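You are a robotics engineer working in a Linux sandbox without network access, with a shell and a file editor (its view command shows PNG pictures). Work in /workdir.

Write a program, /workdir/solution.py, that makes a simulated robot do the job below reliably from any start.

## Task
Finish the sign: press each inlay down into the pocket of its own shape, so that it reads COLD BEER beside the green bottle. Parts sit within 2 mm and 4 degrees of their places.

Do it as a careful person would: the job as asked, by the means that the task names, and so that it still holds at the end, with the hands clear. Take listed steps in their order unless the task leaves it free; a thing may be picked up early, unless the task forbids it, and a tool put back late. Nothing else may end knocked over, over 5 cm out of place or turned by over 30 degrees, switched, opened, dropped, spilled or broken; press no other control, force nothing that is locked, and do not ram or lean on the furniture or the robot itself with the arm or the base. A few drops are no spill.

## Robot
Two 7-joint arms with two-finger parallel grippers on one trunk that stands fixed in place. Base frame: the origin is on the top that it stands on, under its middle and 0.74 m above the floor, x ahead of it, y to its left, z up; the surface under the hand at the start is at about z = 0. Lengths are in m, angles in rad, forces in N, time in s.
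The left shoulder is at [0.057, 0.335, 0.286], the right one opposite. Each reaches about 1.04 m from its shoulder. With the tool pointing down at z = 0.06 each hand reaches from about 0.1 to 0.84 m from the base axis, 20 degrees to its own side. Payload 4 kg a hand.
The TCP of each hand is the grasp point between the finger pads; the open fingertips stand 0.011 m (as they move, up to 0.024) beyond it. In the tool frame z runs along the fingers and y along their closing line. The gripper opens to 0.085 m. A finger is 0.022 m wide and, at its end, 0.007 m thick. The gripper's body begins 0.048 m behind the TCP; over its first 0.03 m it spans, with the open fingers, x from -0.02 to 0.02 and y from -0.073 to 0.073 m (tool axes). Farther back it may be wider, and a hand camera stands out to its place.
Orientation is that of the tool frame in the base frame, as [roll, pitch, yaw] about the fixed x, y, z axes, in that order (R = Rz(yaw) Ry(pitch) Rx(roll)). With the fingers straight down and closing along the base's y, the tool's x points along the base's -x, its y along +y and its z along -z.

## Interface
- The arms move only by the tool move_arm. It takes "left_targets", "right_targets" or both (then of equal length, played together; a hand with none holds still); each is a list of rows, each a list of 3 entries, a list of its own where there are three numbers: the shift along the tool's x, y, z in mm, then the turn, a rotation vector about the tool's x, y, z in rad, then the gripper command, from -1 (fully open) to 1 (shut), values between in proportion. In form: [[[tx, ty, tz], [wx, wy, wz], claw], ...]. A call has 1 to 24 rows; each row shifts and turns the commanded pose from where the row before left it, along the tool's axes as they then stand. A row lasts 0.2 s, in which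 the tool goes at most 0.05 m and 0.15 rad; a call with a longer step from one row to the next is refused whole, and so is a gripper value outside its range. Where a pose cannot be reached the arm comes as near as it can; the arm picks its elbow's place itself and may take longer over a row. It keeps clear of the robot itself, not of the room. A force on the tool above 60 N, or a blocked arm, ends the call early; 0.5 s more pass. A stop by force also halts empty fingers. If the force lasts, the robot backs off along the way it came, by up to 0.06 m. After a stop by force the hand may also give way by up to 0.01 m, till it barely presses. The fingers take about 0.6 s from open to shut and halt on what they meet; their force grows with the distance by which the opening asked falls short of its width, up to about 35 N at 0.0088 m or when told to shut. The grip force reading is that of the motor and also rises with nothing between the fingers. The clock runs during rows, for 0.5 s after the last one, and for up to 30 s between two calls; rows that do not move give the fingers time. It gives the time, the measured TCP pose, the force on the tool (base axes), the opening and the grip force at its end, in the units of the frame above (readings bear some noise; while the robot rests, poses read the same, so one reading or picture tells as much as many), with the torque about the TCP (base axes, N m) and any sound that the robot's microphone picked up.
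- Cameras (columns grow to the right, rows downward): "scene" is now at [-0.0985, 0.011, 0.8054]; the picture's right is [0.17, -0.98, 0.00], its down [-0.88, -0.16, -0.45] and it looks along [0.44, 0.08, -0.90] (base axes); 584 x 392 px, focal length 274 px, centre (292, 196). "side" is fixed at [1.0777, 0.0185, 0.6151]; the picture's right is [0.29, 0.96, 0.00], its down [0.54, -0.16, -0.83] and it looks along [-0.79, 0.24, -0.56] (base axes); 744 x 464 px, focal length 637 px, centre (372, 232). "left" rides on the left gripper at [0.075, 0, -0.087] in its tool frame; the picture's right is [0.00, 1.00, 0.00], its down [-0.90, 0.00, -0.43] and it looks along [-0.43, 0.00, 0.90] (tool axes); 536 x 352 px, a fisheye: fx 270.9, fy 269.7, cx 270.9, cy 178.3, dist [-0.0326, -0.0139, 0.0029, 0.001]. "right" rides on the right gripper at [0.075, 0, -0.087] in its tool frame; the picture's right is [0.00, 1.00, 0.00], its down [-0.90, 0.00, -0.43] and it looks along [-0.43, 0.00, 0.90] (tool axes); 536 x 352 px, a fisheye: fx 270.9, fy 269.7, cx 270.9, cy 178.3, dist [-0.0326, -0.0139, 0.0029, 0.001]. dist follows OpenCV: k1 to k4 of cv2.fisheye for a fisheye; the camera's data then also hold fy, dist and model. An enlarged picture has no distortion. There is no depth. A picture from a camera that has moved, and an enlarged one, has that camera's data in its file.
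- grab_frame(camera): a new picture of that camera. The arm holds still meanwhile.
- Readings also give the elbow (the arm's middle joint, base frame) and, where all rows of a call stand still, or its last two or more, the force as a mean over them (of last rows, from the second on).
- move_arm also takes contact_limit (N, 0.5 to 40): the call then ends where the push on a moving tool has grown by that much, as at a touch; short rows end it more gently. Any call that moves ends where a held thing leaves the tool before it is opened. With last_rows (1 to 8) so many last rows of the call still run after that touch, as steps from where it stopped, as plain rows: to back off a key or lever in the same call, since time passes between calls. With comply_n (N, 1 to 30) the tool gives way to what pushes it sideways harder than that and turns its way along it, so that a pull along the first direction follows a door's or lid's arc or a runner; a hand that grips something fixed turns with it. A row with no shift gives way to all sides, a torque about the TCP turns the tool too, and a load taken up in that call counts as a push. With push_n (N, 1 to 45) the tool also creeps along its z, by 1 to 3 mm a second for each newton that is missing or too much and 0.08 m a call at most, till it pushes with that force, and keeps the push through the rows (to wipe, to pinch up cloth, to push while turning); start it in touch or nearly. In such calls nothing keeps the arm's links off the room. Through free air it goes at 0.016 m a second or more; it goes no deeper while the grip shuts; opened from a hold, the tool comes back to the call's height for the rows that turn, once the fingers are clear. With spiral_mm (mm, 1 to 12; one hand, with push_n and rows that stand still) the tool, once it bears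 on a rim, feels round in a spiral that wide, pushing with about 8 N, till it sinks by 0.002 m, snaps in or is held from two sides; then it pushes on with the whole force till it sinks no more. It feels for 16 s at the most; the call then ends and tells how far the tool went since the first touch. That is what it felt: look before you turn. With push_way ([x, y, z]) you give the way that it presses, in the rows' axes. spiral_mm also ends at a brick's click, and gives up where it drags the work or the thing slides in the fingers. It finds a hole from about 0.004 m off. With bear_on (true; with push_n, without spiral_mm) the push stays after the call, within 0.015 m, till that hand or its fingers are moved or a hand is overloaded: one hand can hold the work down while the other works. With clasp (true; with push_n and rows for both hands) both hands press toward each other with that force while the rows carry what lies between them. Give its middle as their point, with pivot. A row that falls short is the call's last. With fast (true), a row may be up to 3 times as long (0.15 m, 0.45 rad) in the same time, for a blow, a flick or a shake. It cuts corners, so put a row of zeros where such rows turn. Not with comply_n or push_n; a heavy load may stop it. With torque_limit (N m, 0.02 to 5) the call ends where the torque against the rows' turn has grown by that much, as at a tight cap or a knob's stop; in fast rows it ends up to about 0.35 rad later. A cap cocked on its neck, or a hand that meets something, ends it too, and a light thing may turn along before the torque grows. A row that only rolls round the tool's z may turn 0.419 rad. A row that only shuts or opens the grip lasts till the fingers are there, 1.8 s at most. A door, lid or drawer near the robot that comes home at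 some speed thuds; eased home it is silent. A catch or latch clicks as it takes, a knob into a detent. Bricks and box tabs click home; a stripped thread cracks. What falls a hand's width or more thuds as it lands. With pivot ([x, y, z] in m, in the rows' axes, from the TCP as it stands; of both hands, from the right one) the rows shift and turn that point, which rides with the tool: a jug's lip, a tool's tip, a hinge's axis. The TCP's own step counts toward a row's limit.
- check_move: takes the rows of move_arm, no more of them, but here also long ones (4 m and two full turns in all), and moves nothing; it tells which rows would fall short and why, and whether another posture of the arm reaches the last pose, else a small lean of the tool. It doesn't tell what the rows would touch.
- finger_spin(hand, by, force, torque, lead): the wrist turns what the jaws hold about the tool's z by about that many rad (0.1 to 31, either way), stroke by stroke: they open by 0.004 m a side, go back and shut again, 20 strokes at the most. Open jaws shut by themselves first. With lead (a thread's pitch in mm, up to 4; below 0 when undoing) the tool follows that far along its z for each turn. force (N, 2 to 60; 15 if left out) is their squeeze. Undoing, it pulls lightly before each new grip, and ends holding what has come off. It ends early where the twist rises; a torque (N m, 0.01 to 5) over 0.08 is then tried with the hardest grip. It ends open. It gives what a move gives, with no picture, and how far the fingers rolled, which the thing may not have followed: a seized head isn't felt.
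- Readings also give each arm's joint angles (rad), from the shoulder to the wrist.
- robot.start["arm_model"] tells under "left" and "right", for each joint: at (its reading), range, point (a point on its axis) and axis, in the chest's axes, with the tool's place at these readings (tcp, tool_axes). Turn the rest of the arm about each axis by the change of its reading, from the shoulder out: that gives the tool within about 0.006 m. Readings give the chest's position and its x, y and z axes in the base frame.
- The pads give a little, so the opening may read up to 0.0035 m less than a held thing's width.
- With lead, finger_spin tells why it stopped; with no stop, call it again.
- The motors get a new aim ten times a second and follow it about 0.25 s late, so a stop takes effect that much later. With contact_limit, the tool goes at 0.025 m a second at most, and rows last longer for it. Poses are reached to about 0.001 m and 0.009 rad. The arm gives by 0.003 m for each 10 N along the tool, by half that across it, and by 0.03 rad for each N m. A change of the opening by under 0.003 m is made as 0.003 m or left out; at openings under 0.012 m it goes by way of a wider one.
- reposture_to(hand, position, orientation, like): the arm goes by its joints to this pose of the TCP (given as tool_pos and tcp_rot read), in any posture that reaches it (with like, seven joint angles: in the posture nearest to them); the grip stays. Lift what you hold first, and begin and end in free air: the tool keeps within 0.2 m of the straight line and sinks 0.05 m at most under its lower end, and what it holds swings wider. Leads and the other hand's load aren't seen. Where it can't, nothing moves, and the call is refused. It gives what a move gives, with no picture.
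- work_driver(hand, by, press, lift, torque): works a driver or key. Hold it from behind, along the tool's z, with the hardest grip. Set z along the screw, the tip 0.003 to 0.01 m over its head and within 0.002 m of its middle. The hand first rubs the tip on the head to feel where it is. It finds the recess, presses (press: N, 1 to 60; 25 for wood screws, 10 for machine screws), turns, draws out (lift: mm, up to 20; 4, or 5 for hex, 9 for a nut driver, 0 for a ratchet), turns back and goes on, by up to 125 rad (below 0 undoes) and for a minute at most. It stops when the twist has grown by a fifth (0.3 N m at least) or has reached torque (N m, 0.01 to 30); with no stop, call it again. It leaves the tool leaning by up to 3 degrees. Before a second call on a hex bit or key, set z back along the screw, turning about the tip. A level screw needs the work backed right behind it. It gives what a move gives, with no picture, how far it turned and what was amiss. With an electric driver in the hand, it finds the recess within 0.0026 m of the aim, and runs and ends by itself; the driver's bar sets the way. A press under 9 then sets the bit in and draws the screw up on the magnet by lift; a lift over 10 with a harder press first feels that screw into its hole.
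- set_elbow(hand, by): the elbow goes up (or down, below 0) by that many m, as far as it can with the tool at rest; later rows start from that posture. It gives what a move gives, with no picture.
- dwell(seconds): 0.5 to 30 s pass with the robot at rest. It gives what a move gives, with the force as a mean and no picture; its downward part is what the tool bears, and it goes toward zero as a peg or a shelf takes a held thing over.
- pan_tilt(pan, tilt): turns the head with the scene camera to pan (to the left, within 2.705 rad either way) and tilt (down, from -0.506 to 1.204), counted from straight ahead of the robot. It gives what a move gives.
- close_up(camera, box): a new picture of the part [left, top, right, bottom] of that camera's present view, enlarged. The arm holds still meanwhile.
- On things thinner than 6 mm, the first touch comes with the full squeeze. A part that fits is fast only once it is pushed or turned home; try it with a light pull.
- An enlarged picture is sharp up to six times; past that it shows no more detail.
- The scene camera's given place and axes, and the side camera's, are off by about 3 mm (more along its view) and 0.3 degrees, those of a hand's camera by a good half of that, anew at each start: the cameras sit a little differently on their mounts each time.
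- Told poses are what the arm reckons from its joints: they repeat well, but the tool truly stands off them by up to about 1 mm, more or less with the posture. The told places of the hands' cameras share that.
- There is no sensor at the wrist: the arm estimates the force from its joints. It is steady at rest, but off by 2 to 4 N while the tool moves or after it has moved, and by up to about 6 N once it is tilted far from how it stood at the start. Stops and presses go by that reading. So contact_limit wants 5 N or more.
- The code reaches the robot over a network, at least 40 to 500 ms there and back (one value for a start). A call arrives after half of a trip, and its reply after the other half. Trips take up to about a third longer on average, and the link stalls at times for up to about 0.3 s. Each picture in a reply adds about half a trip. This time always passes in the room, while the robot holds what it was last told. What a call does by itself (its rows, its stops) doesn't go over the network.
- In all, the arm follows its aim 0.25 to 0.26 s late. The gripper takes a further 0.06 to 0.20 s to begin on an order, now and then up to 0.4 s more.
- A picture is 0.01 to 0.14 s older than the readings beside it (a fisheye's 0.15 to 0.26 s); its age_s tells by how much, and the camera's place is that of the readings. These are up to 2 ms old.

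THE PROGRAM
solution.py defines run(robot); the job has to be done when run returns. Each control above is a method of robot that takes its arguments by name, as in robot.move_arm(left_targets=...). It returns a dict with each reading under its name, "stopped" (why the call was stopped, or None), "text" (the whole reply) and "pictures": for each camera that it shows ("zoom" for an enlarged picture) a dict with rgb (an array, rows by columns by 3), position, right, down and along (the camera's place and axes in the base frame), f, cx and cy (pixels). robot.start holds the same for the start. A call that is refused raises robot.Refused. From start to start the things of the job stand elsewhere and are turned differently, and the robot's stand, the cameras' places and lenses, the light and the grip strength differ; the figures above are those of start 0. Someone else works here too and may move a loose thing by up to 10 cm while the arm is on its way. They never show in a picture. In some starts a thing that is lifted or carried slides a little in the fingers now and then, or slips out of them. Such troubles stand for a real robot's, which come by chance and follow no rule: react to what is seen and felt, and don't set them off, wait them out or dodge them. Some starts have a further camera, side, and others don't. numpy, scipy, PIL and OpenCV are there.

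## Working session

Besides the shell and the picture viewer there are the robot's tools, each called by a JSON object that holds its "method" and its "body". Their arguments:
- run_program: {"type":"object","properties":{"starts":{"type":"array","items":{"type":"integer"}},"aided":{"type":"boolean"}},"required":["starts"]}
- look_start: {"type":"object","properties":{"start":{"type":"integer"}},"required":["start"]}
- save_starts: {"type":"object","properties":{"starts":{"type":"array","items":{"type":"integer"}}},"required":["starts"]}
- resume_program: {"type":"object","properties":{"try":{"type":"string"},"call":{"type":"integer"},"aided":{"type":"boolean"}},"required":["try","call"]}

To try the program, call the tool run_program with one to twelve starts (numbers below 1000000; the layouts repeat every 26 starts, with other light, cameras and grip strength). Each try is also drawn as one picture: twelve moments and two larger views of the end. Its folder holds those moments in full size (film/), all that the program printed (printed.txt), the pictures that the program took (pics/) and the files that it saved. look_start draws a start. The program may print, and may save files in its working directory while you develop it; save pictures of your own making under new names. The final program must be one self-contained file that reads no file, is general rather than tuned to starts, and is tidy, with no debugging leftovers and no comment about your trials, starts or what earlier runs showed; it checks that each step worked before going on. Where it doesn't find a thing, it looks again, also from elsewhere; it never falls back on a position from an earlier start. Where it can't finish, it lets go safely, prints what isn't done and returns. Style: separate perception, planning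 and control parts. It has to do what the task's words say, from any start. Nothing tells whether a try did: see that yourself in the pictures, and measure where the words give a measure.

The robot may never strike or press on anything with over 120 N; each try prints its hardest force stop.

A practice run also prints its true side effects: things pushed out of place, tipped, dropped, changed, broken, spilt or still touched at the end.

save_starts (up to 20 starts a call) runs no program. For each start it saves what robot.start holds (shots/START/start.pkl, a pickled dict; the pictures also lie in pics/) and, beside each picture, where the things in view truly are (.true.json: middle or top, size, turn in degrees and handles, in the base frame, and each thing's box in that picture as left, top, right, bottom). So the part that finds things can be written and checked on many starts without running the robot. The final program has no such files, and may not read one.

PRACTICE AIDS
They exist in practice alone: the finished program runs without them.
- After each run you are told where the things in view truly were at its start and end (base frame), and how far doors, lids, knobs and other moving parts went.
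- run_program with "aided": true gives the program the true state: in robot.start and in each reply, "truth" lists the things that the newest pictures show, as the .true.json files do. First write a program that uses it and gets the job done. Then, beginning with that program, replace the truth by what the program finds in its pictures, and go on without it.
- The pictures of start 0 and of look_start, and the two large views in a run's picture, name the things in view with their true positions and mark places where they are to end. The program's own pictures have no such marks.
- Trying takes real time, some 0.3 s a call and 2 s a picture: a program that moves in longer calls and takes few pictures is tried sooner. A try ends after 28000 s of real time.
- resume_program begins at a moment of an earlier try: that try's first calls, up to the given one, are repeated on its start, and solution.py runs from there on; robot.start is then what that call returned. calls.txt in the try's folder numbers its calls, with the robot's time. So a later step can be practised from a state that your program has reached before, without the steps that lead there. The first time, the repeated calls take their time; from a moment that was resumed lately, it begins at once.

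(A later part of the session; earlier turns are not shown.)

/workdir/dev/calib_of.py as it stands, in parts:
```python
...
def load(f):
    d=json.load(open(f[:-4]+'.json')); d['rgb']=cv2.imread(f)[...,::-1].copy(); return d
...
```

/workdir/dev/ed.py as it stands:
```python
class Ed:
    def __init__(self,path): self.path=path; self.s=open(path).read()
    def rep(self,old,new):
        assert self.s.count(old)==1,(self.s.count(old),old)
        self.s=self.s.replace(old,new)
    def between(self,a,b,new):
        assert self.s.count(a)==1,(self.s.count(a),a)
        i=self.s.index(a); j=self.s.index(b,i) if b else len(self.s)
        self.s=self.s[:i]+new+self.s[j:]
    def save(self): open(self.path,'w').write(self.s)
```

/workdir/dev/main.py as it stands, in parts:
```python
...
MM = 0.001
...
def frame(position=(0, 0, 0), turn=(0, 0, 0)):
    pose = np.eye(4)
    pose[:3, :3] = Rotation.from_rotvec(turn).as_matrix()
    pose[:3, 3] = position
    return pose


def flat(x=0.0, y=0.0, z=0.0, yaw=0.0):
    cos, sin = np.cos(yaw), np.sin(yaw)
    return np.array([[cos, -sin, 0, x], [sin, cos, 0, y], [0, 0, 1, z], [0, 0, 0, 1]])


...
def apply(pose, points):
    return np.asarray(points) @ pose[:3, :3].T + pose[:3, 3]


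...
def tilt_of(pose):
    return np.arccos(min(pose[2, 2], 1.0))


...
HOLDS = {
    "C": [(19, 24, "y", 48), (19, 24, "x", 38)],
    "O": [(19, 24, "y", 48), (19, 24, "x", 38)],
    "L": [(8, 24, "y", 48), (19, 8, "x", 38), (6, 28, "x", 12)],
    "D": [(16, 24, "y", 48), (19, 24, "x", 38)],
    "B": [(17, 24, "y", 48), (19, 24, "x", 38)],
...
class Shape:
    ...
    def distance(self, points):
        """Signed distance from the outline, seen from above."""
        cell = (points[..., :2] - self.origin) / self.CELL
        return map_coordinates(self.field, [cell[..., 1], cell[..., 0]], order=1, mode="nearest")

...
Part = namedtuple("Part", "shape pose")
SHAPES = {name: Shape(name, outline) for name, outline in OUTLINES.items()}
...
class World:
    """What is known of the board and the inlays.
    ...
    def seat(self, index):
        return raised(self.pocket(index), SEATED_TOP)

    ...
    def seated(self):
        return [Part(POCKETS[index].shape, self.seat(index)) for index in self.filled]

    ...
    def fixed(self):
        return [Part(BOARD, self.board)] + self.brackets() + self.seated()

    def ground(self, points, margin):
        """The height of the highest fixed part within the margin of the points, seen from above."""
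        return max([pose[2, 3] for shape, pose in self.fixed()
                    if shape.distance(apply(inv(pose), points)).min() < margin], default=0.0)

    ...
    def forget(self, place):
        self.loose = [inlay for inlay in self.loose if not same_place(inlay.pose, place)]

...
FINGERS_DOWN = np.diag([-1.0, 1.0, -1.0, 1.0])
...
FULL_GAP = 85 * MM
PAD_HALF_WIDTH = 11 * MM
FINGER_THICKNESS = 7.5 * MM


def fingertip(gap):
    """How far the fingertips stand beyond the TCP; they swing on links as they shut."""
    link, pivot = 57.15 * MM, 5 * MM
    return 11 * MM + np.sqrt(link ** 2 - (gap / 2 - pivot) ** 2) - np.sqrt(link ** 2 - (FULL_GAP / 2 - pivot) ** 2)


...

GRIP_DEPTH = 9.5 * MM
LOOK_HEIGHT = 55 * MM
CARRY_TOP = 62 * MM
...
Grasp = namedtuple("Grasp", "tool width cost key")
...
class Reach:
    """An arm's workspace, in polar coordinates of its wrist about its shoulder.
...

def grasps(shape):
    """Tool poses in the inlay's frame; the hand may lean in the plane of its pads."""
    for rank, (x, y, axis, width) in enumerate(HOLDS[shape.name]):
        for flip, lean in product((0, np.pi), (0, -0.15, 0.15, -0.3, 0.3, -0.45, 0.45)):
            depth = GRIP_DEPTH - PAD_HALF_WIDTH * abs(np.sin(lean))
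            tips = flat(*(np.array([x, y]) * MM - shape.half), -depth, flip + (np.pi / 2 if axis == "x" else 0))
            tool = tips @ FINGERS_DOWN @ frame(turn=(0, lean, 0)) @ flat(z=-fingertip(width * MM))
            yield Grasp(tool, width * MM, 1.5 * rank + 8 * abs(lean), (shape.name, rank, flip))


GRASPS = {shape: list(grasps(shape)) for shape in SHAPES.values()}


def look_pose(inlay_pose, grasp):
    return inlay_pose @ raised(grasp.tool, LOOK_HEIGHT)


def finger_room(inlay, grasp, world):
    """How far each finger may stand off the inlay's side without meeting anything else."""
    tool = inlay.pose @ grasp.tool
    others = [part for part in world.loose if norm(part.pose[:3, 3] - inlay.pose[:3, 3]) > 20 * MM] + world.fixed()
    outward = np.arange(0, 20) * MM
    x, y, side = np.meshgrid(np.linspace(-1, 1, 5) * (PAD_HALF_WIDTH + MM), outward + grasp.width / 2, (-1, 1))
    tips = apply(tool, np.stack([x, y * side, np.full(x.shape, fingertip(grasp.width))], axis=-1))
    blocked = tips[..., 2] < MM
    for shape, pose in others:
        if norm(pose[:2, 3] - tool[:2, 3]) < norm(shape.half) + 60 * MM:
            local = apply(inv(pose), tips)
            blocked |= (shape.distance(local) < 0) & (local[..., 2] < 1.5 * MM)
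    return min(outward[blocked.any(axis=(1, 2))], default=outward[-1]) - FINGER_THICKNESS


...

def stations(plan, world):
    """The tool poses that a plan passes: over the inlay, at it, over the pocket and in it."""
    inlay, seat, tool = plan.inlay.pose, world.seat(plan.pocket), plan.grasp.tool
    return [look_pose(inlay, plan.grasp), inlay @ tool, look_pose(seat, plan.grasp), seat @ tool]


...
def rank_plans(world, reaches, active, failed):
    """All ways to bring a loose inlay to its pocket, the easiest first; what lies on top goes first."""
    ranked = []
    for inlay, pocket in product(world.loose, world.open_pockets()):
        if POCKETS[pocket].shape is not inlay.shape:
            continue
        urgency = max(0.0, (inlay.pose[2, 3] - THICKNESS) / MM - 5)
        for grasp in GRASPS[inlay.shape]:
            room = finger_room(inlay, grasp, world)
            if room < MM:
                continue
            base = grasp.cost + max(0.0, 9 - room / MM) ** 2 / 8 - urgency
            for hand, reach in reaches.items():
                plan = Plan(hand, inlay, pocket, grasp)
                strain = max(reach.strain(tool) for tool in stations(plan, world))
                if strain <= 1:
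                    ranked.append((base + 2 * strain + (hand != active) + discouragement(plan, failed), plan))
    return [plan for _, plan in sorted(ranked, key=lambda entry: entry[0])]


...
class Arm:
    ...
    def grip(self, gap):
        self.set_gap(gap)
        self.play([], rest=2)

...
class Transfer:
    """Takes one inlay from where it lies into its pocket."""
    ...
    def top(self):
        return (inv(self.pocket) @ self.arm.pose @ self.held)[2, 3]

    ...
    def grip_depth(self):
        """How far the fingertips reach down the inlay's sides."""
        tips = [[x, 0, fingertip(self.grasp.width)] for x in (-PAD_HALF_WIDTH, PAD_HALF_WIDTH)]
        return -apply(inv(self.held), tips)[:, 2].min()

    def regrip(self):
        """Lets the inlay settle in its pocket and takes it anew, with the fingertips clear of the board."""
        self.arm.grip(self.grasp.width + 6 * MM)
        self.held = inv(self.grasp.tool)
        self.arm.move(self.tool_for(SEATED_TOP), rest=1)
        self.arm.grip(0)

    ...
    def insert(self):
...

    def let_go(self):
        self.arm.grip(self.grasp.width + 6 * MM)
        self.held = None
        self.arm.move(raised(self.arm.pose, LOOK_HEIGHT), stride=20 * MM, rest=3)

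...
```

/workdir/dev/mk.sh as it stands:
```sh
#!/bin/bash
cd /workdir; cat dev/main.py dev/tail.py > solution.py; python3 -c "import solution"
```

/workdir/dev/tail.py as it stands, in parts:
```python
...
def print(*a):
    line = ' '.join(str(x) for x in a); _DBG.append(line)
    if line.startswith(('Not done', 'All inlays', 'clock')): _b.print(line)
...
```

View /workdir/dev/profile.png

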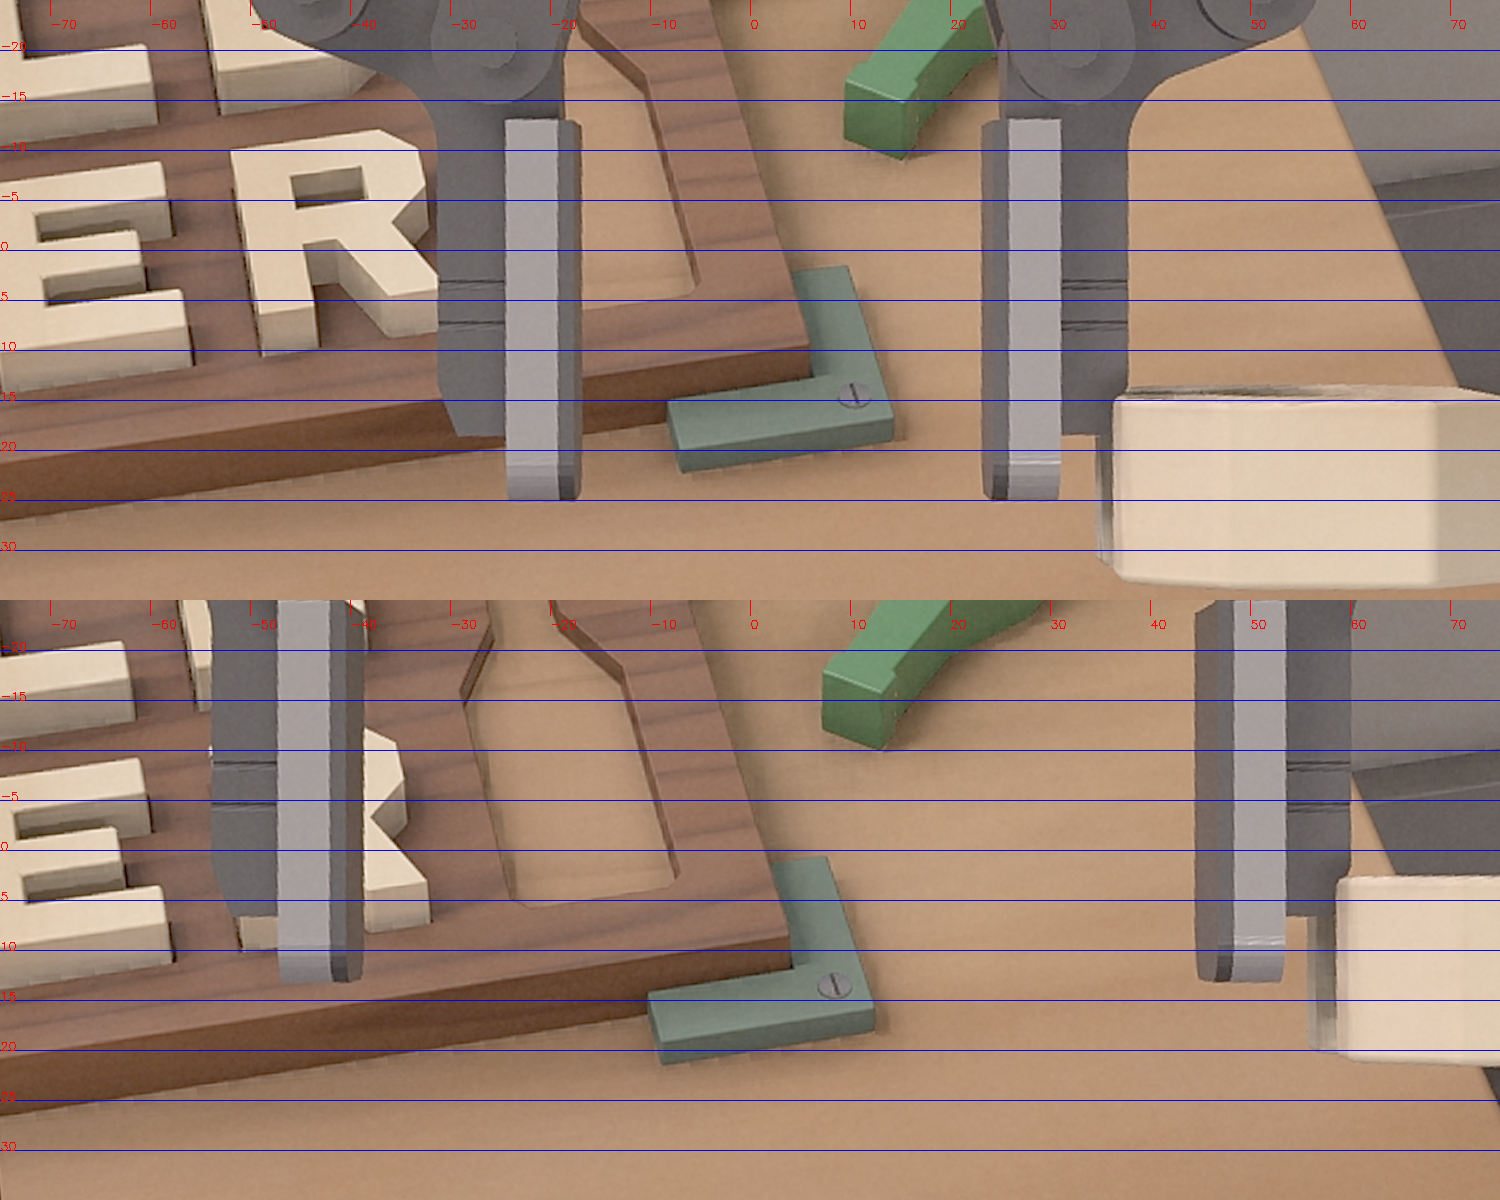

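```bash
cd /workdir && python3 - <<'E'
import sys; sys.path.insert(0,'dev')
from ed import Ed
e=Ed('dev/main.py')
e.rep('''PAD_HALF_WIDTH = 11 * MM
FINGER_THICKNESS = 7.5 * MM
''','''PAD_HALF_WIDTH = 11 * MM

# The pad and the rib on its back: half the width, the finger's thickness there and the distance from the tip.
FINGER_PARTS = [(PAD_HALF_WIDTH, 7.5 * MM, 0.0), (7 * MM, 14.3 * MM, 6.5 * MM)]
''')
e.rep('''    def ground(self, points, margin):''','''    def obstacles(self, inlay):
        return [part for part in self.loose if norm(part.pose[:3, 3] - inlay.pose[:3, 3]) > 20 * MM] + self.fixed()

    def ground(self, points, margin):''')
e.rep('''GRIP_DEPTH = 9.5 * MM
''','''DEEP_GRIP, SHALLOW_GRIP = 9.5 * MM, 5 * MM
AMPLE_ROOM, RELEASE_ROOM = 12 * MM, 3 * MM
''')
e.between('def grasps(shape):','GRASPS = {','''def grasps(shape):
    """Tool poses in the inlay's frame; the hand may lean in the plane of its pads.

    A shallow grip keeps the ribs of the fingers above neighbours of the same height.
    """
    styles = [(DEEP_GRIP, lean, 0) for lean in (0, -0.15, 0.15, -0.3, 0.3, -0.45, 0.45)] + [(SHALLOW_GRIP, 0, 4)]
    for rank, (x, y, axis, width) in enumerate(HOLDS[shape.name]):
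        for flip, (deepest, lean, cost) in product((0, np.pi), styles):
            depth = deepest - PAD_HALF_WIDTH * abs(np.sin(lean))
            tips = flat(*(np.array([x, y]) * MM - shape.half), -depth, flip + (np.pi / 2 if axis == "x" else 0))
            tool = tips @ FINGERS_DOWN @ frame(turn=(0, lean, 0)) @ flat(z=-fingertip(width * MM))
            yield Grasp(tool, width * MM, cost + 1.5 * rank + 8 * abs(lean), (shape.name, rank, flip))


''')
e.between('def finger_room(inlay, grasp, world):','def stations(','''def finger_room(tool, width, obstacles):
    """How far each finger may open from that width without meeting the table or an obstacle."""
    room = AMPLE_ROOM
    for half_width, thickness, from_tip in FINGER_PARTS:
        outward = np.arange(0, thickness + AMPLE_ROOM, MM)
        x, y, side = np.meshgrid(np.linspace(-1, 1, 5) * (half_width + MM), outward + width / 2, (-1, 1))
        underside = apply(tool, np.stack([x, y * side, np.full(x.shape, fingertip(width) - from_tip)], axis=-1))
        blocked = underside[..., 2] < MM
        for shape, pose in obstacles:
            if norm(pose[:2, 3] - tool[:2, 3]) < norm(shape.half) + 70 * MM:
                local = apply(inv(pose), underside)
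                blocked |= (shape.distance(local) < 0) & (local[..., 2] < MM)
        room = min([room, *outward[blocked.any(axis=(1, 2))] - thickness])
    return room


def opening(inlay, grasp, world):
    room = finger_room(inlay.pose @ grasp.tool, grasp.width, world.obstacles(inlay))
    return grasp.width + 2 * max(room / 2, 1.5 * MM)


def tightness(inlay, grasp, pocket, world):
    """The cost of too little room for the fingers where they take the inlay and where they let it go."""
    taking = finger_room(inlay.pose @ grasp.tool, grasp.width, world.obstacles(inlay))
    if taking < MM:
        return np.inf
    leaving = finger_room(world.seat(pocket) @ grasp.tool, grasp.width, world.seated())
    return max(0.0, 9 - taking / MM) ** 2 / 8 + 30 * (leaving < RELEASE_ROOM)


''')
e.rep('''            room = finger_room(inlay, grasp, world)
            if room < MM:
                continue
            base = grasp.cost + max(0.0, 9 - room / MM) ** 2 / 8 - urgency
''','''            base = grasp.cost + tightness(inlay, grasp, pocket, world) - urgency
            if base == np.inf:
                continue
''')
e.rep('''    def regrip(self):
        """Lets the inlay settle in its pocket and takes it anew, with the fingertips clear of the board."""
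        self.arm.grip(self.grasp.width + 6 * MM)
''','''    def loosen(self):
        """Opens the fingers a little, and less where a neighbour in the sign could catch on them."""
        room = finger_room(self.arm.pose, self.grasp.width, self.world.seated())
        self.arm.grip(self.grasp.width + 2 * np.clip(room, 1.5 * MM, RELEASE_ROOM))

    def regrip(self):
        """Lets the inlay settle in its pocket and takes it anew, with the fingertips clear of the board."""
        self.loosen()
''')
e.rep('''    def let_go(self):
        self.arm.grip(self.grasp.width + 6 * MM)
''','''    def let_go(self):
        self.loosen()
''')
e.save()
E
grep -n "GRIP_DEPTH\|FINGER_THICKNESS\|finger_room" dev/main.py; ls shots | tr '\n' ' '; ls shots/0 shots/0/pics; head -c 700 shots/0/pics/000_scene.true.json
```

```text
710:def finger_room(tool, width, obstacles):
727:    room = finger_room(inlay.pose @ grasp.tool, grasp.width, world.obstacles(inlay))
733:    taking = finger_room(inlay.pose @ grasp.tool, grasp.width, world.obstacles(inlay))
736:    leaving = finger_room(world.seat(pocket) @ grasp.tool, grasp.width, world.seated())
1025:        room = finger_room(self.arm.pose, self.grasp.width, self.world.seated())
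0 1 10 11 12 2 3 4 5 6 7 8 9 shots/0:
pics
start.pkl

shots/0/pics:
000_left.json
000_left.png
000_left.true.json
000_right.json
000_right.png
000_right.true.json
000_scene.json
000_scene.png
000_scene.true.json
000_side.json
000_side.png
000_side.true.json
{"time_s": 0.0, "things": [{"name": "letter-c inlay", "centre": [0.441, 0.232, 0.009], "size": [0.038, 0.048, 0.018], "yaw": 100.0, "tilt": 0, "foot_top_z": [0.0, 0.018], "box": [250, 144, 262, 158]}, {"name": "letter-o inlay", "centre": [0.13, -0.121, 0.009], "size": [0.038, 0.048, 0.018], "yaw": -149.0, "tilt": 0, "foot_top_z": [0.0, 0.018], "box": [340, 246, 359, 263]}, {"name": "letter-l inlay", "centre": [0.52, 0.311, 0.009], "size": [0.038, 0.048, 0.018], "yaw": 1.0, "tilt": 0, "foot_top_z": [0.0, 0.018], "box": [232, 126, 248, 137]}, {"name": "letter-d inlay", "centre": [0.471, -0.124, 0.009], "size": [0.038, 0.048, 0.018], "yaw": -55.0, "tilt": 0, "foot_top_z": [0.0, 0.018], "box": [
```

{"method": "save_starts", "body": {"starts": [13,14,15,16,17,18,19,20,21,22,23,24,25]}}

```text
shots/13: start.pkl, pics/000_scene.true.json, pics/000_right.true.json, pics/000_left.true.json, pics/000_side.true.json
shots/14: start.pkl, pics/000_scene.true.json, pics/000_right.true.json, pics/000_left.true.json, pics/000_side.true.json
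shots/15: start.pkl, pics/000_scene.true.json, pics/000_right.true.json, pics/000_left.true.json, pics/000_side.true.json
shots/16: start.pkl, pics/000_scene.true.json, pics/000_right.true.json, pics/000_left.true.json, pics/000_side.true.json
shots/17: start.pkl, pics/000_scene.true.json, pics/000_right.true.json, pics/000_left.true.json, pics/000_side.true.json
shots/18: start.pkl, pics/000_scene.true.json, pics/000_right.true.json, pics/000_left.true.json, pics/000_side.true.json
shots/19: start.pkl, pics/000_scene.true.json, pics/000_right.true.json, pics/000_left.true.json, pics/000_side.true.json
shots/20: start.pkl, pics/000_scene.true.json, pics/000_right.true.json, pics/000_left.true.json, pics/000_side.true.json
shots/21: start.pkl, pics/000_scene.true.json, pics/000_right.true.json, pics/000_left.true.json, pics/000_side.true.json
shots/22: start.pkl, pics/000_scene.true.json, pics/000_right.true.json, pics/000_left.true.json, pics/000_side.true.json
shots/23: start.pkl, pics/000_scene.true.json, pics/000_right.true.json, pics/000_left.true.json, pics/000_side.true.json
shots/24: start.pkl, pics/000_scene.true.json, pics/000_right.true.json, pics/000_left.true.json, pics/000_side.true.json
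shots/25: start.pkl, pics/000_scene.true.json, pics/000_right.true.json, pics/000_left.true.json, pics/000_side.true.json
```

```bash
cd /workdir && cat > dev/plan_sim.py <<'E'
import sys,json,glob,time,importlib,numpy as np
sys.path.insert(0,'dev')
def things(s):
    out={}
    for f in glob.glob(f'shots/{s}/pics/*.true.json'):
        for t in json.load(open(f))['things']: out[(t['name'],tuple(t['centre']))]=t
    return list(out.values())
for modname in sys.argv[1:]:
    m=importlib.import_module(modname); print(modname)
    reaches={'left':m.Reach([0.057,0.335,0.286]),'right':m.Reach([0.057,-0.335,0.286])}
    tt=[]
    for s in range(26):
        w=m.World()
        for t in things(s):
            pose=m.flat(*t['centre'][:2],0.018,np.radians(t['yaw']))
            if t['name'].startswith('letter'): w.loose.append(m.Part(m.SHAPES[t['name'][7].upper()],pose))
            elif t['name'].startswith('bottle'): w.loose.append(m.Part(m.SHAPES['bottle'],pose))
            elif 'board' in t['name']: w.board=pose
        n=len(w.loose); active='right'; line=[]
        while w.loose:
            t0=time.time(); plans=m.rank_plans(w,reaches,active,[]); tt.append(time.time()-t0)
            if not plans: line.append('STUCK'); break
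            p=plans[0]; active=p.hand; g=p.grasp
            lean=m.tilt_of(g.tool@m.FINGERS_DOWN); rank=g.key[1]; shallow=g.cost-1.5*rank-8*lean>1
            op=(m.opening(p.inlay,g,w)-g.width)*1000
            tag=f"{p.inlay.shape.name[:1]}{p.hand[0]}"+(f" rank{rank}" if rank else '')+(f" lean{lean:.2f}" if lean>.01 else '')+(' SHALLOW' if shallow else '')+(f' op{op:.0f}' if op<8 else '')
            line.append(tag); w.forget(p.inlay.pose); w.filled.add(p.pocket)
        print(s,n,' | '.join(line))
    print('time',np.mean(tt),np.max(tt))
E
python3 dev/plan_sim.py final_v2 main
```

```text
final_v2
0 9 Dr | Er | Rr | br | Cr | Er | Ol | Ll | Bl
1 9 Er | Rr | br | Er | Cr | Ol | Dl lean0.15 | Ll rank1 | Bl lean0.30
2 9 Or | Er | Er | Rr | br | Dr | Cr | Ll | Bl op6
3 9 Dr | Er | br | Er | Cr | Rr | Or | Ll | Bl
4 9 Dr | Er | Er | Rr | Or | br | Ll | Bl | Cl
5 9 Dr | Er | Er | br | Cl | Ol | Ll | Bl | Rl lean0.15
6 9 Or | Dr | Er | Er | Rr | Cr | br | Ll | Bl
7 9 Cr | Dr | Er | Er | br | Or | Ll | Bl | Rl
8 9 Or | Dr | Er | Er | Rr | br | Br | Cr | Ll
9 9 Er | Er | Rr | br | Cl | Ol | Ll | Bl | Dl lean0.15
10 9 Or | Dr | Er | Er | Rr | Cr | Ll | Bl | br
11 9 Or | Dr | Er | Er | Rr | Cr | Ll | Bl | bl lean0.30
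12 9 Cr | Or | Dr | Er | Er | Rr | Ll | Bl lean0.15 | br rank1
13 9 Or | Er | Rr | br | Er | Ll | Cl | Dl lean0.15 | Bl lean0.15
14 9 Dr | Er | Rr op8 | Er | Cl | Ol | Ll | Bl | br
15 9 Dr | Er | Er | Rr | br | Cr | Or | Ll | Bl
16 9 Er | br | Er | Rr | Lr | Cl | Ol | Bl | Dl lean0.15
17 9 Cr | Or | Dr | Er | Er | Rr | br | Ll | Bl lean0.15
18 9 Or | Dr | Er | Er | Rr | br | Ll | Cl | Bl lean0.15
19 9 Cr | Or | Dr | Er | Er | Rr | br | Ll | Bl lean0.15
20 9 Cr | Or | Er | Er | Rr | br | Ll | Bl | Dl lean0.15
21 9 Cr | Dr | Br | Er | Er | Rr | br | Ol | Ll
22 9 Cr | Or | Dr | Er | br | Er | Rr | Ll | Bl lean0.15 op6
23 9 Dr | Er | Er | Rr | br op6 | Cl | Ol | Ll | Bl lean0.15
24 9 Dr | Er | Rr | Er | Cl | Ol | Ll | Bl | br op5
25 9 Cr | Or | Dr | Er | Er | Rr | br | Ll | Bl
time 0.1221504568034767 0.3014976978302002
main
0 9 Dr | Er | Rr | br | Cr | Er | Ol | Ll | Bl
1 9 Er | Rr | br | Er | Cr | Ol | Dl lean0.15 | Bl lean0.30 | Ll lean0.15
2 9 Or | Er | Er | Rr | br | Dr | Cr | Ll | Bl op6
3 9 Dr | Er | br | Er | Cr | Rr | Or | Ll | Bl
4 9 Dr | Er | Er | Rr | Or | br | Ll | Bl | Cl
5 9 Dr | Er | Er | br | Cl | Ol | Ll | Bl | Rl lean0.15
6 9 Or | Dr | Er | Er | Rr | Cr | br | Ll | Bl
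7 9 Dr | Er | Er | Cr op8 | br | Or | Ll | Bl | Rl
8 9 Or | Dr | Er | Er | Rr | br | Br | Cr | Ll
9 9 Er | Er | Rr | br | Cl | Ol | Ll | Bl | Dl lean0.15
10 9 Or | Dr | Er | Er | Rr | Cr | Ll | Bl | br
11 9 Or | Dr | Er | Er | Rr | Cr | Ll | Bl | bl lean0.30
12 9 Cr | Or | Dr | Er | Er | Rr | Ll | Bl lean0.15 | br rank1 op7
13 9 Or | Rr | br | Er | Ll | Cl | Dl lean0.15 | El op6 | Bl lean0.15
14 9 Dr | Er | Rr op8 | Er | Cl | Ol | Ll | Bl | br
15 9 Dr | Er | Er | Rr | br | Cr | Or | Ll | Bl
16 9 Er | br | Er | Rr | Lr | Cl | Ol | Bl | Dl lean0.15
17 9 Cr | Or | Dr | Er | Er | Rr | br | Ll | Bl lean0.15
18 9 Or | Dr | Er | Er | Rr | br | Ll | Cl | Bl lean0.15
19 9 Cr | Or | Dr | Er | Er | Rr | br | Ll | Bl lean0.15
20 9 Cr | Or | Er | Er | Rr | br | Ll | Bl | Dl lean0.15
21 9 Cr | Dr | Br | Er | Er | Rr | br | Ol | Ll
22 9 Cr | Or | Dr | Er | br | Er | Rr | Ll | Bl lean0.15 op6
23 9 Dr | Er | Er | Rr | br op6 | Cl | Ol | Ll | Bl lean0.15
24 9 Dr | Er | Rr | Er | Cl | Ol | Ll | Bl | br op5
25 9 Cr | Or | Dr | Er | Er | Rr | Ll | Bl | br rank2
time 0.3610080144344232 0.7839882373809814
```

```bash
cd /workdir && python3 - <<'E'
import sys; sys.path.insert(0,'dev')
from ed import Ed
e=Ed('dev/main.py')
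e.rep("cost + 1.5 * rank + 8 * abs(lean)","cost + 1.5 * rank ** 2 + 8 * abs(lean)")
e.rep("(shape.distance(local) < 0) & (local[..., 2] < MM)","(shape.distance(local) < 0) & (local[..., 2] < 0.5 * MM)")
e.save()
E
cat > dev/force_shallow.py <<'E'

for _s, _gs in GRASPS.items():
    def _sh(g): return g.cost - 1.5 * g.key[1] ** 2 - 8 * tilt_of(g.tool @ FINGERS_DOWN) > 1
    GRASPS[_s] = [g._replace(cost=g.cost - 20 * _sh(g) - 10 * (g.key[1] == (0 if _s.green else 1))) for g in _gs]
_loosen = Transfer.loosen
def _l(self):
    room = finger_room(self.arm.pose, self.grasp.width, self.world.seated())
    print(self.arm.hand, self.grasp.key[:2], 'depth %.1f room %.1f top %.1f' % (self.grip_depth() / MM, room / MM, self.top() / MM))
    _loosen(self)
Transfer.loosen = _l
E
cat dev/main.py dev/force_shallow.py > solution.py && python3 -c "import solution"
```

```text
(no output)
```

{"method": "run_program", "body": {"starts": [222,40,46,25,210,215]}}

```text
start 222: the program ran to its end; ended at 356 s after 196 calls; force stops 0; side effects: none; picture: runs/042_start222/film.png
truly, at the start (base frame, m): letter-c inlay middle [0.509, 0.219, 0.009], turned 167.0 degrees; letter-o inlay middle [0.184, -0.113, 0.009], turned -64.0 degrees; letter-l inlay middle [0.501, 0.311, 0.009], turned -42.0 degrees; letter-d inlay middle [0.342, -0.143, 0.009], turned 24.0 degrees; letter-b inlay middle [0.4, 0.331, 0.009], turned 33.0 degrees; letter-e inlay middle [0.457, -0.029, 0.009], turned 61.0 degrees; letter-e inlay middle [0.448, 0.054, 0.009], turned -151.0 degrees; letter-r inlay middle [0.378, -0.067, 0.009], turned 20.0 degrees; bottle-shaped inlay middle [0.249, 0.34, 0.009], turned -131.0 degrees; sign board middle [0.285, 0.13, 0.009], turned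 90.0 degrees
truly, at the end (base frame, m): letter-c inlay middle [0.249, 0.026, 0.021], turned 90.0 degrees; letter-o inlay middle [0.25, 0.078, 0.021], turned -90.0 degrees; letter-l inlay middle [0.249, 0.13, 0.021], turned 90.0 degrees; letter-d inlay middle [0.249, 0.182, 0.021], turned 90.0 degrees; letter-b inlay middle [0.321, 0.026, 0.021], turned 90.0 degrees; letter-e inlay middle [0.321, 0.078, 0.021], turned 90.0 degrees; letter-e inlay middle [0.321, 0.13, 0.021], turned 90.0 degrees; letter-r inlay middle [0.321, 0.182, 0.021], turned 90.0 degrees; bottle-shaped inlay middle [0.286, 0.236, 0.021], turned 90.0 degrees; handle hoop middle [0.185, -0.448, 0.041], turned 0.0 degrees
right ('bottle', 0) depth 5.5 room 12.0 top 11.6
right ('E', 1) depth 5.4 room 12.0 top 6.2
right ('E', 1) depth 4.9 room -0.3 top 4.4
right ('D', 1) depth 5.4 room 12.0 top 5.4
right ('R', 1) depth 5.6 room -0.3 top 8.2
left ('B', 1) depth 5.3 room 9.5 top 11.6
left ('O', 1) depth 5.8 room 12.0 top 11.5
left ('C', 1) depth 5.6 room 1.7 top 11.4
left ('L', 1) depth 4.6 room -1.3 top 5.5
All inlays are in their pockets.

start 40: the program ran to its end; ended at 472 s after 237 calls; force stops 0; side effects: none; picture: runs/042_start40/film.png
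truly, at the start (base frame, m): letter-c inlay middle [0.509, 0.219, 0.009], turned 167.0 degrees; letter-o inlay middle [0.184, -0.113, 0.009], turned -64.0 degrees; letter-l inlay middle [0.501, 0.311, 0.009], turned -42.0 degrees; letter-d inlay middle [0.342, -0.143, 0.009], turned 24.0 degrees; letter-b inlay middle [0.4, 0.331, 0.009], turned 33.0 degrees; letter-e inlay middle [0.457, -0.029, 0.009], turned 61.0 degrees; letter-e inlay middle [0.448, 0.054, 0.009], turned -151.0 degrees; letter-r inlay middle [0.378, -0.067, 0.009], turned 20.0 degrees; bottle-shaped inlay middle [0.249, 0.34, 0.009], turned -131.0 degrees; sign board middle [0.285, 0.13, 0.009], turned 90.0 degrees
truly, at the end (base frame, m): letter-c inlay middle [0.249, 0.025, 0.021], turned 90.0 degrees; letter-o inlay middle [0.249, 0.077, 0.021], turned -90.0 degrees; letter-l inlay middle [0.249, 0.129, 0.021], turned 90.0 degrees; letter-d inlay middle [0.249, 0.182, 0.021], turned 90.0 degrees; letter-b inlay middle [0.321, 0.025, 0.021], turned 90.0 degrees; letter-e inlay middle [0.321, 0.078, 0.021], turned 90.0 degrees; letter-e inlay middle [0.321, 0.129, 0.021], turned 90.0 degrees; letter-r inlay middle [0.321, 0.182, 0.021], turned 89.0 degrees; bottle-shaped inlay middle [0.285, 0.236, 0.021], turned 90.0 degrees; handle hoop middle [0.185, -0.448, 0.041], turned 0.0 degrees
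right ('bottle', 0) depth 4.6 room 12.0 top 11.9
right ('E', 1) depth 5.8 room 12.0 top 11.9
right ('E', 1) depth 4.7 room 6.5 top 11.5
right ('D', 1) depth 5.3 room 12.0 top 11.6
right ('R', 1) depth 4.9 room -0.3 top 4.8
the left arm did not arrive (stopped in row 7 (left hand): the held thing left the tool; the commanded pose is now the measured one)
left ('O', 1) depth 5.1 room 12.0 top 10.7
the left arm did not arrive (stopped in row 3 (left hand): the held thing left the tool; the commanded pose is now the measured one)
left ('L', 1) depth 4.6 room 6.5 top 10.2
the left arm did not arrive (stopped in row 3 (left hand): the held thing left the tool; the commanded pose is now the measured one)
left ('C', 1) depth 4.0 room 6.5 top 11.9
left ('B', 0) depth 4.8 room 12.0 top 11.6
All inlays are in their pockets.

start 46: the program ran to its end; ended at 453 s after 236 calls; force stops 0; side effects: none; picture: runs/042_start46/film.png
truly, at the start (base frame, m): letter-c inlay middle [0.412, 0.218, 0.009], turned 13.0 degrees; letter-o inlay middle [0.216, -0.082, 0.009], turned 160.0 degrees; letter-l inlay middle [0.495, 0.268, 0.009], turned -65.0 degrees; letter-d inlay middle [0.416, 0.022, 0.009], turned -151.0 degrees; letter-b inlay middle [0.351, 0.33, 0.009], turned 93.0 degrees; letter-e inlay middle [0.416, 0.117, 0.009], turned 138.0 degrees; letter-e inlay middle [0.497, 0.141, 0.009], turned 46.0 degrees; letter-r inlay middle [0.365, -0.071, 0.009], turned 54.0 degrees; bottle-shaped inlay middle [0.234, 0.327, 0.009], turned 92.0 degrees; sign board middle [0.285, 0.13, 0.009], turned 90.0 degrees
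truly, at the end (base frame, m): letter-c inlay middle [0.25, 0.025, 0.021], turned 90.0 degrees; letter-o inlay middle [0.249, 0.077, 0.021], turned 90.0 degrees; letter-l inlay middle [0.25, 0.129, 0.021], turned 90.0 degrees; letter-d inlay middle [0.249, 0.182, 0.021], turned 91.0 degrees; letter-b inlay middle [0.322, 0.025, 0.021], turned 90.0 degrees; letter-e inlay middle [0.321, 0.077, 0.021], turned 90.0 degrees; letter-e inlay middle [0.321, 0.129, 0.021], turned 90.0 degrees; letter-r inlay middle [0.321, 0.182, 0.021], turned 90.0 degrees; bottle-shaped inlay middle [0.285, 0.235, 0.021], turned 90.0 degrees; handle hoop middle [0.185, -0.448, 0.041], turned 0.0 degrees
right ('bottle', 0) depth 5.3 room 12.0 top 10.8
right ('E', 1) depth 7.3 room 12.0 top 6.2
right ('E', 1) depth 7.6 room 0.7 top 6.6
right ('D', 1) depth 4.5 room 12.0 top 10.9
right ('R', 1) depth 5.4 room -0.3 top 6.3
the right arm did not arrive (stopped in row 8 (right hand): the held thing left the tool; the commanded pose is now the measured one)
left ('O', 1) depth 4.3 room 12.0 top 12.2
left ('B', 1) depth 5.1 room 7.5 top 9.9
the left arm did not arrive (stopped in row 4 (left hand): the held thing left the tool; the commanded pose is now the measured one)
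right ('C', 1) depth 5.1 room 0.7 top 11.1
left ('L', 1) depth 4.2 room -0.3 top 4.3
All inlays are in their pockets.

start 25: the program ran to its end; ended at 867 s after 352 calls; force stops 0; side effects: sg l2 on the floor; picture: runs/042_start25/film.png
truly, at the start (base frame, m): letter-c inlay middle [0.462, 0.19, 0.009], turned 74.0 degrees; letter-o inlay middle [0.106, 0.12, 0.009], turned 18.0 degrees; letter-l inlay middle [0.422, 0.366, 0.009], turned 146.0 degrees; letter-d inlay middle [0.453, -0.106, 0.009], turned 51.0 degrees; letter-b inlay middle [0.445, 0.267, 0.009], turned -8.0 degrees; letter-e inlay middle [0.475, 0.045, 0.009], turned 116.0 degrees; letter-e inlay middle [0.45, 0.119, 0.009], turned 170.0 degrees; letter-r inlay middle [0.331, -0.087, 0.009], turned -75.0 degrees; bottle-shaped inlay middle [0.262, 0.307, 0.009], turned -93.0 degrees; sign board middle [0.285, 0.13, 0.009], turned 90.0 degrees
truly, at the end (base frame, m): letter-c inlay middle [0.249, 0.026, 0.021], turned 90.0 degrees; letter-o inlay middle [0.249, 0.079, 0.021], turned 90.0 degrees; letter-l inlay middle [0.058, 0.987, -0.731], turned -57.0 degrees; letter-d inlay middle [0.249, 0.183, 0.021], turned 90.0 degrees; letter-b inlay middle [0.32, 0.026, 0.021], turned 90.0 degrees; letter-e inlay middle [0.321, 0.13, 0.021], turned 90.0 degrees; letter-e inlay middle [0.32, 0.079, 0.021], turned 90.0 degrees; letter-r inlay middle [0.321, 0.182, 0.021], turned 89.0 degrees; bottle-shaped inlay middle [0.285, 0.236, 0.021], turned 90.0 degrees; handle hoop middle [0.185, -0.448, 0.041], turned 0.0 degrees
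right ('bottle', 0) depth 4.6 room 12.0 top 5.0
right ('E', 1) depth 5.7 room 12.0 top 6.0
right ('E', 1) depth 5.3 room 0.7 top 5.2
right ('D', 1) depth 5.6 room 12.0 top 5.7
right ('R', 1) depth 5.4 room 0.7 top 5.7
right ('O', 1) depth 5.2 room 12.0 top 5.1
right ('C', 1) depth 5.5 room -0.3 top 5.2
the left arm did not arrive (stopped in row 16 (left hand): the held thing left the tool; the commanded pose is now the measured one)
right ('B', 1) depth 5.4 room -0.3 top 5.3
the left arm did not arrive (stopped in row 3 (left hand): the held thing left the tool; the commanded pose is now the measured one)
the L is not where it was seen
Not done: L

start 210: the program ran to its end; ended at 418 s after 224 calls; force stops 0; side effects: none; picture: runs/042_start210/film.png
truly, at the start (base frame, m): letter-c inlay middle [0.443, 0.191, 0.009], turned -107.0 degrees; letter-o inlay middle [0.262, -0.132, 0.009], turned 15.0 degrees; letter-l inlay middle [0.466, 0.3, 0.009], turned -110.0 degrees; letter-d inlay middle [0.427, 0.033, 0.009], turned -167.0 degrees; letter-b inlay middle [0.337, 0.327, 0.009], turned 160.0 degrees; letter-e inlay middle [0.504, 0.056, 0.009], turned 11.0 degrees; letter-e inlay middle [0.424, 0.116, 0.009], turned 117.0 degrees; letter-r inlay middle [0.425, -0.06, 0.009], turned -59.0 degrees; bottle-shaped inlay middle [0.156, 0.283, 0.009], turned 164.0 degrees; sign board middle [0.285, 0.13, 0.009], turned 90.0 degrees
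truly, at the end (base frame, m): letter-c inlay middle [0.249, 0.026, 0.021], turned 90.0 degrees; letter-o inlay middle [0.248, 0.078, 0.021], turned 90.0 degrees; letter-l inlay middle [0.249, 0.13, 0.021], turned 90.0 degrees; letter-d inlay middle [0.248, 0.181, 0.021], turned 90.0 degrees; letter-b inlay middle [0.32, 0.026, 0.021], turned 90.0 degrees; letter-e inlay middle [0.321, 0.078, 0.021], turned 90.0 degrees; letter-e inlay middle [0.321, 0.13, 0.021], turned 90.0 degrees; letter-r inlay middle [0.32, 0.182, 0.021], turned 90.0 degrees; bottle-shaped inlay middle [0.285, 0.236, 0.021], turned 90.0 degrees; handle hoop middle [0.185, -0.448, 0.041], turned 0.0 degrees
left ('E', 1) depth 3.8 room 12.0 top 11.0
left ('E', 1) depth 6.4 room -0.3 top 11.8
left ('R', 1) depth 4.4 room 6.5 top 11.7
left ('O', 1) depth 4.8 room 12.0 top 12.2
left ('C', 1) depth 5.1 room 6.5 top 12.1
left ('L', 1) depth 5.9 room 6.5 top 12.2
left ('B', 1) depth 5.9 room -0.3 top 11.6
right ('D', 1) depth 5.4 room 12.0 top 11.2
right ('bottle', 2) depth 5.5 room 12.0 top 11.6
All inlays are in their pockets.

start 215: the program ran to its end; ended at 1258 s after 494 calls; force stops 0; side effects: none; picture: runs/042_start215/film.png
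truly, at the start (base frame, m): letter-c inlay middle [0.41, 0.154, 0.009], turned 104.0 degrees; letter-o inlay middle [0.122, 0.06, 0.009], turned -83.0 degrees; letter-l inlay middle [0.449, 0.269, 0.009], turned 137.0 degrees; letter-d inlay middle [0.338, -0.143, 0.009], turned 166.0 degrees; letter-b inlay middle [0.37, 0.347, 0.009], turned -124.0 degrees; letter-e inlay middle [0.302, -0.065, 0.009], turned -176.0 degrees; letter-e inlay middle [0.484, 0.18, 0.009], turned 136.0 degrees; letter-r inlay middle [0.175, -0.156, 0.009], turned 74.0 degrees; bottle-shaped inlay middle [0.236, 0.326, 0.009], turned 105.0 degrees; sign board middle [0.285, 0.13, 0.009], turned 90.0 degrees
truly, at the end (base frame, m): letter-c inlay middle [0.248, 0.027, 0.021], turned 90.0 degrees; letter-o inlay middle [0.248, 0.078, 0.021], turned -90.0 degrees; letter-l inlay middle [0.249, 0.131, 0.021], turned 90.0 degrees; letter-d inlay middle [0.249, 0.183, 0.021], turned 90.0 degrees; letter-b inlay middle [0.321, 0.027, 0.021], turned 90.0 degrees; letter-e inlay middle [0.32, 0.079, 0.021], turned 90.0 degrees; letter-e inlay middle [0.321, 0.13, 0.021], turned 90.0 degrees; letter-r inlay middle [0.32, 0.182, 0.021], turned 90.0 degrees; bottle-shaped inlay middle [0.285, 0.237, 0.021], turned 90.0 degrees; handle hoop middle [0.185, -0.448, 0.041], turned 0.0 degrees
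right ('bottle', 0) depth 5.0 room 12.0 top 10.3
right ('E', 1) depth 5.6 room 12.0 top 5.5
right ('E', 1) depth 4.7 room -0.3 top 4.3
right ('D', 1) depth 5.2 room 12.0 top 4.7
right ('O', 1) depth 5.4 room 12.0 top 4.9
right ('C', 1) depth 4.7 room -0.3 top 4.6
the left arm did not arrive (stopped in row 8 (left hand): the held thing left the tool; the commanded pose is now the measured one)
the left arm did not arrive (stopped in row 5 (left hand): the held thing left the tool; the commanded pose is now the measured one)
right ('R', 1) depth 4.7 room -0.3 top 4.1
left ('L', 1) depth 4.9 room -1.3 top 5.1
left ('B', 1) depth 4.8 room -0.3 top 5.3
All inlays are in their pockets.
```

```bash
cd /workdir && cp dev/final_v2.py solution.py && cat > dev/sheet.py <<'E'
import sys,glob,os
from PIL import Image, ImageDraw
run,a,b=sys.argv[1],int(sys.argv[2]),int(sys.argv[3]); step=int(sys.argv[4]) if len(sys.argv)>4 else 1
fs=[f for f in sorted(glob.glob(f'runs/{run}/pics/*.png')) if a<=int(os.path.basename(f)[:3])<=b][::step][:24]
W,H=280,250; n=6
sheet=Image.new('RGB',(W*n,H*((len(fs)+n-1)//n)))
for i,f in enumerate(fs):
    im=Image.open(f).convert('RGB'); im.thumbnail((W,H)); ImageDraw.Draw(im).text((4,4),os.path.basename(f)[:3],fill=(255,255,0))
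    sheet.paste(im,((i%n)*W,(i//n)*H))
sheet.save('dev/sheet.png')
E
ls runs/042_start25/pics | grep png | cut -c1-3 | tr '\n' ' '; python3 dev/sheet.py 042_start25 180 300
```

```text
000 000 000 000 005 008 012 016 021 024 030 039 041 054 058 065 068 075 078 085 088 099 103 110 112 123 127 135 137 144 147 154 156 166 171 177 179 187 192 203 207 211 214 218 222 226 232 234 245 249 258 262 266 269 272 276 279 283 287 290 293 298 301 307 310 313 317 321 324 330 333 336 340 344 347 352 355 359 362 367 370 374 377 381 384 387 390 396 401 
```

View /workdir/dev/sheet.png

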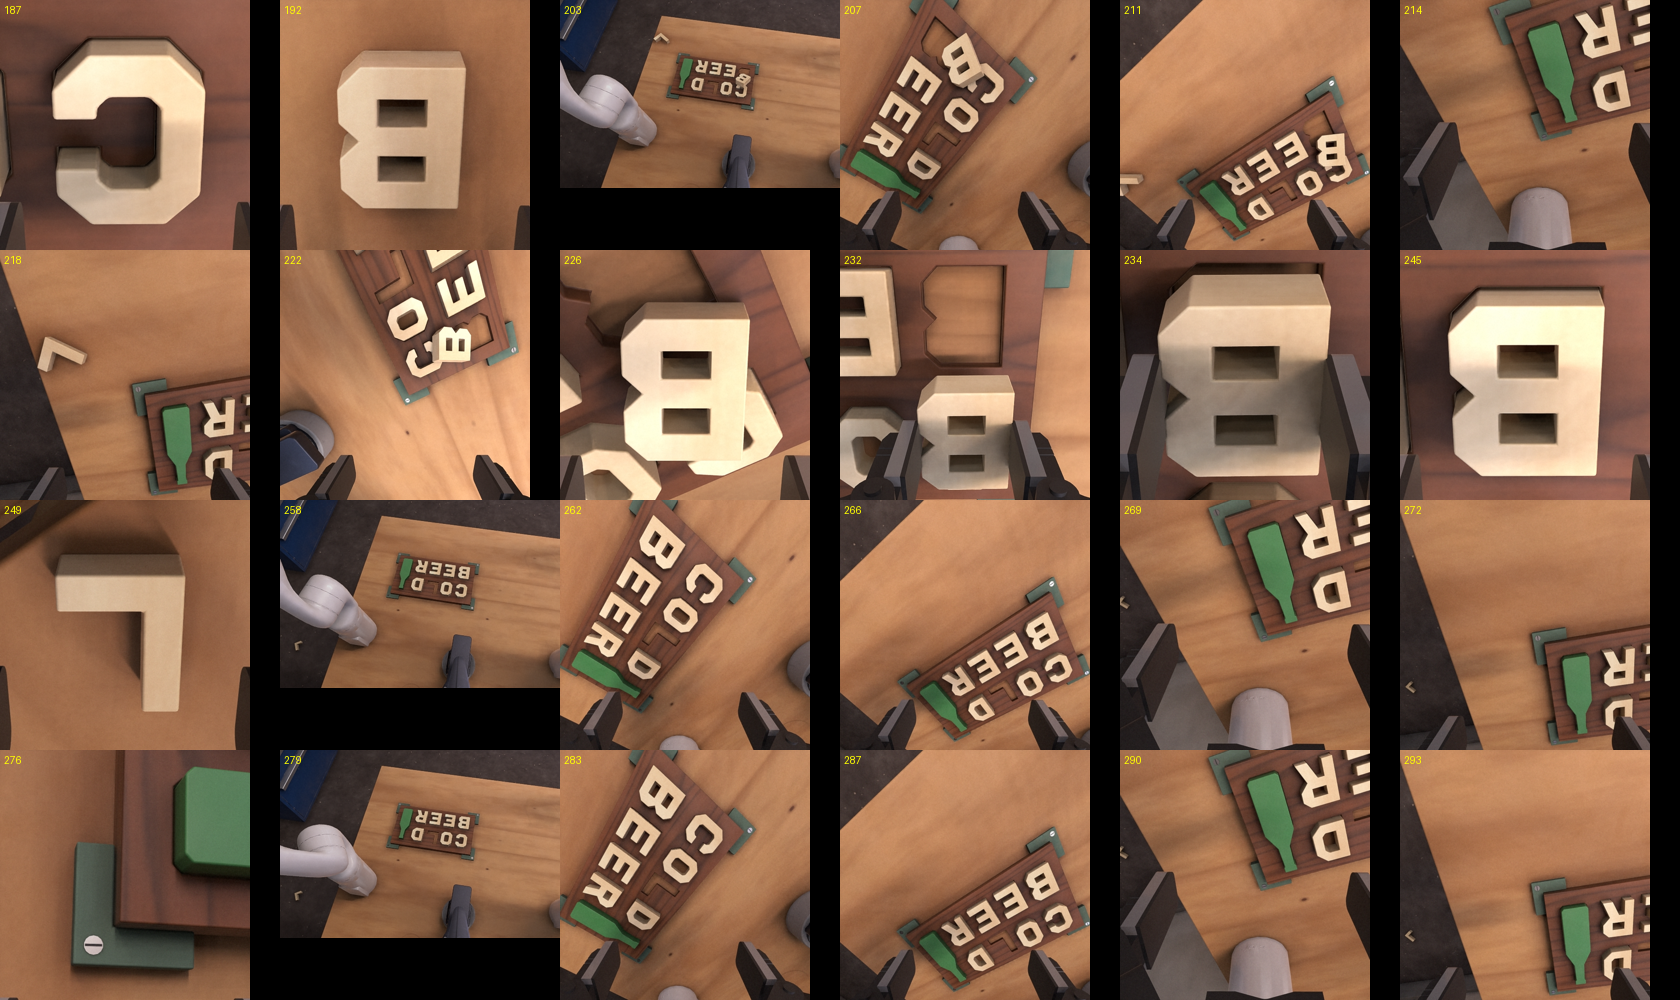

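```bash
cd /workdir && awk '$1>=205 && $1<=232' runs/042_start25/calls.txt | tr '\n' ';'; echo; ls runs/042_start215/pics | grep png | cut -c1-3 | tr '\n' ' '; python3 dev/sheet.py 042_start215 140 560 4
```

```text
205 405.2 s move_arm;206 406.3 s move_arm;207 408.1 s move_arm;208 408.3 s close_up;209 412.2 s move_arm;210 412.3 s check_move;211 416.2 s move_arm;212 416.3 s close_up;213 417.8 s move_arm;214 419.1 s move_arm;215 420.8 s move_arm;216 422.3 s move_arm;217 423.6 s move_arm;218 424.6 s move_arm;219 428.3 s move_arm;220 428.4 s close_up;221 435.3 s check_move;222 440.8 s move_arm;223 441.8 s move_arm;224 442.0 s close_up;225 451.0 s check_move;226 453.1 s move_arm;227 453.2 s close_up;228 462.2 s check_move;229 464.3 s move_arm;230 464.4 s close_up;231 472.5 s check_move;232 474.2 s move_arm;
000 000 000 000 007 010 014 018 022 025 031 038 041 052 055 063 065 072 076 083 085 093 097 104 106 117 121 127 130 141 144 151 153 162 167 177 182 185 189 192 197 200 206 217 222 225 229 232 237 240 244 250 252 263 265 269 273 276 279 284 287 293 296 299 303 307 310 316 319 322 326 330 333 338 341 345 348 353 356 360 363 367 370 373 376 381 387 389 398 400 404 408 411 414 418 422 427 430 433 436 441 444 449 452 456 459 463 466 470 473 478 481 485 488 492 496 499 502 505 508 512 525 528 534 536 546 549 
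```

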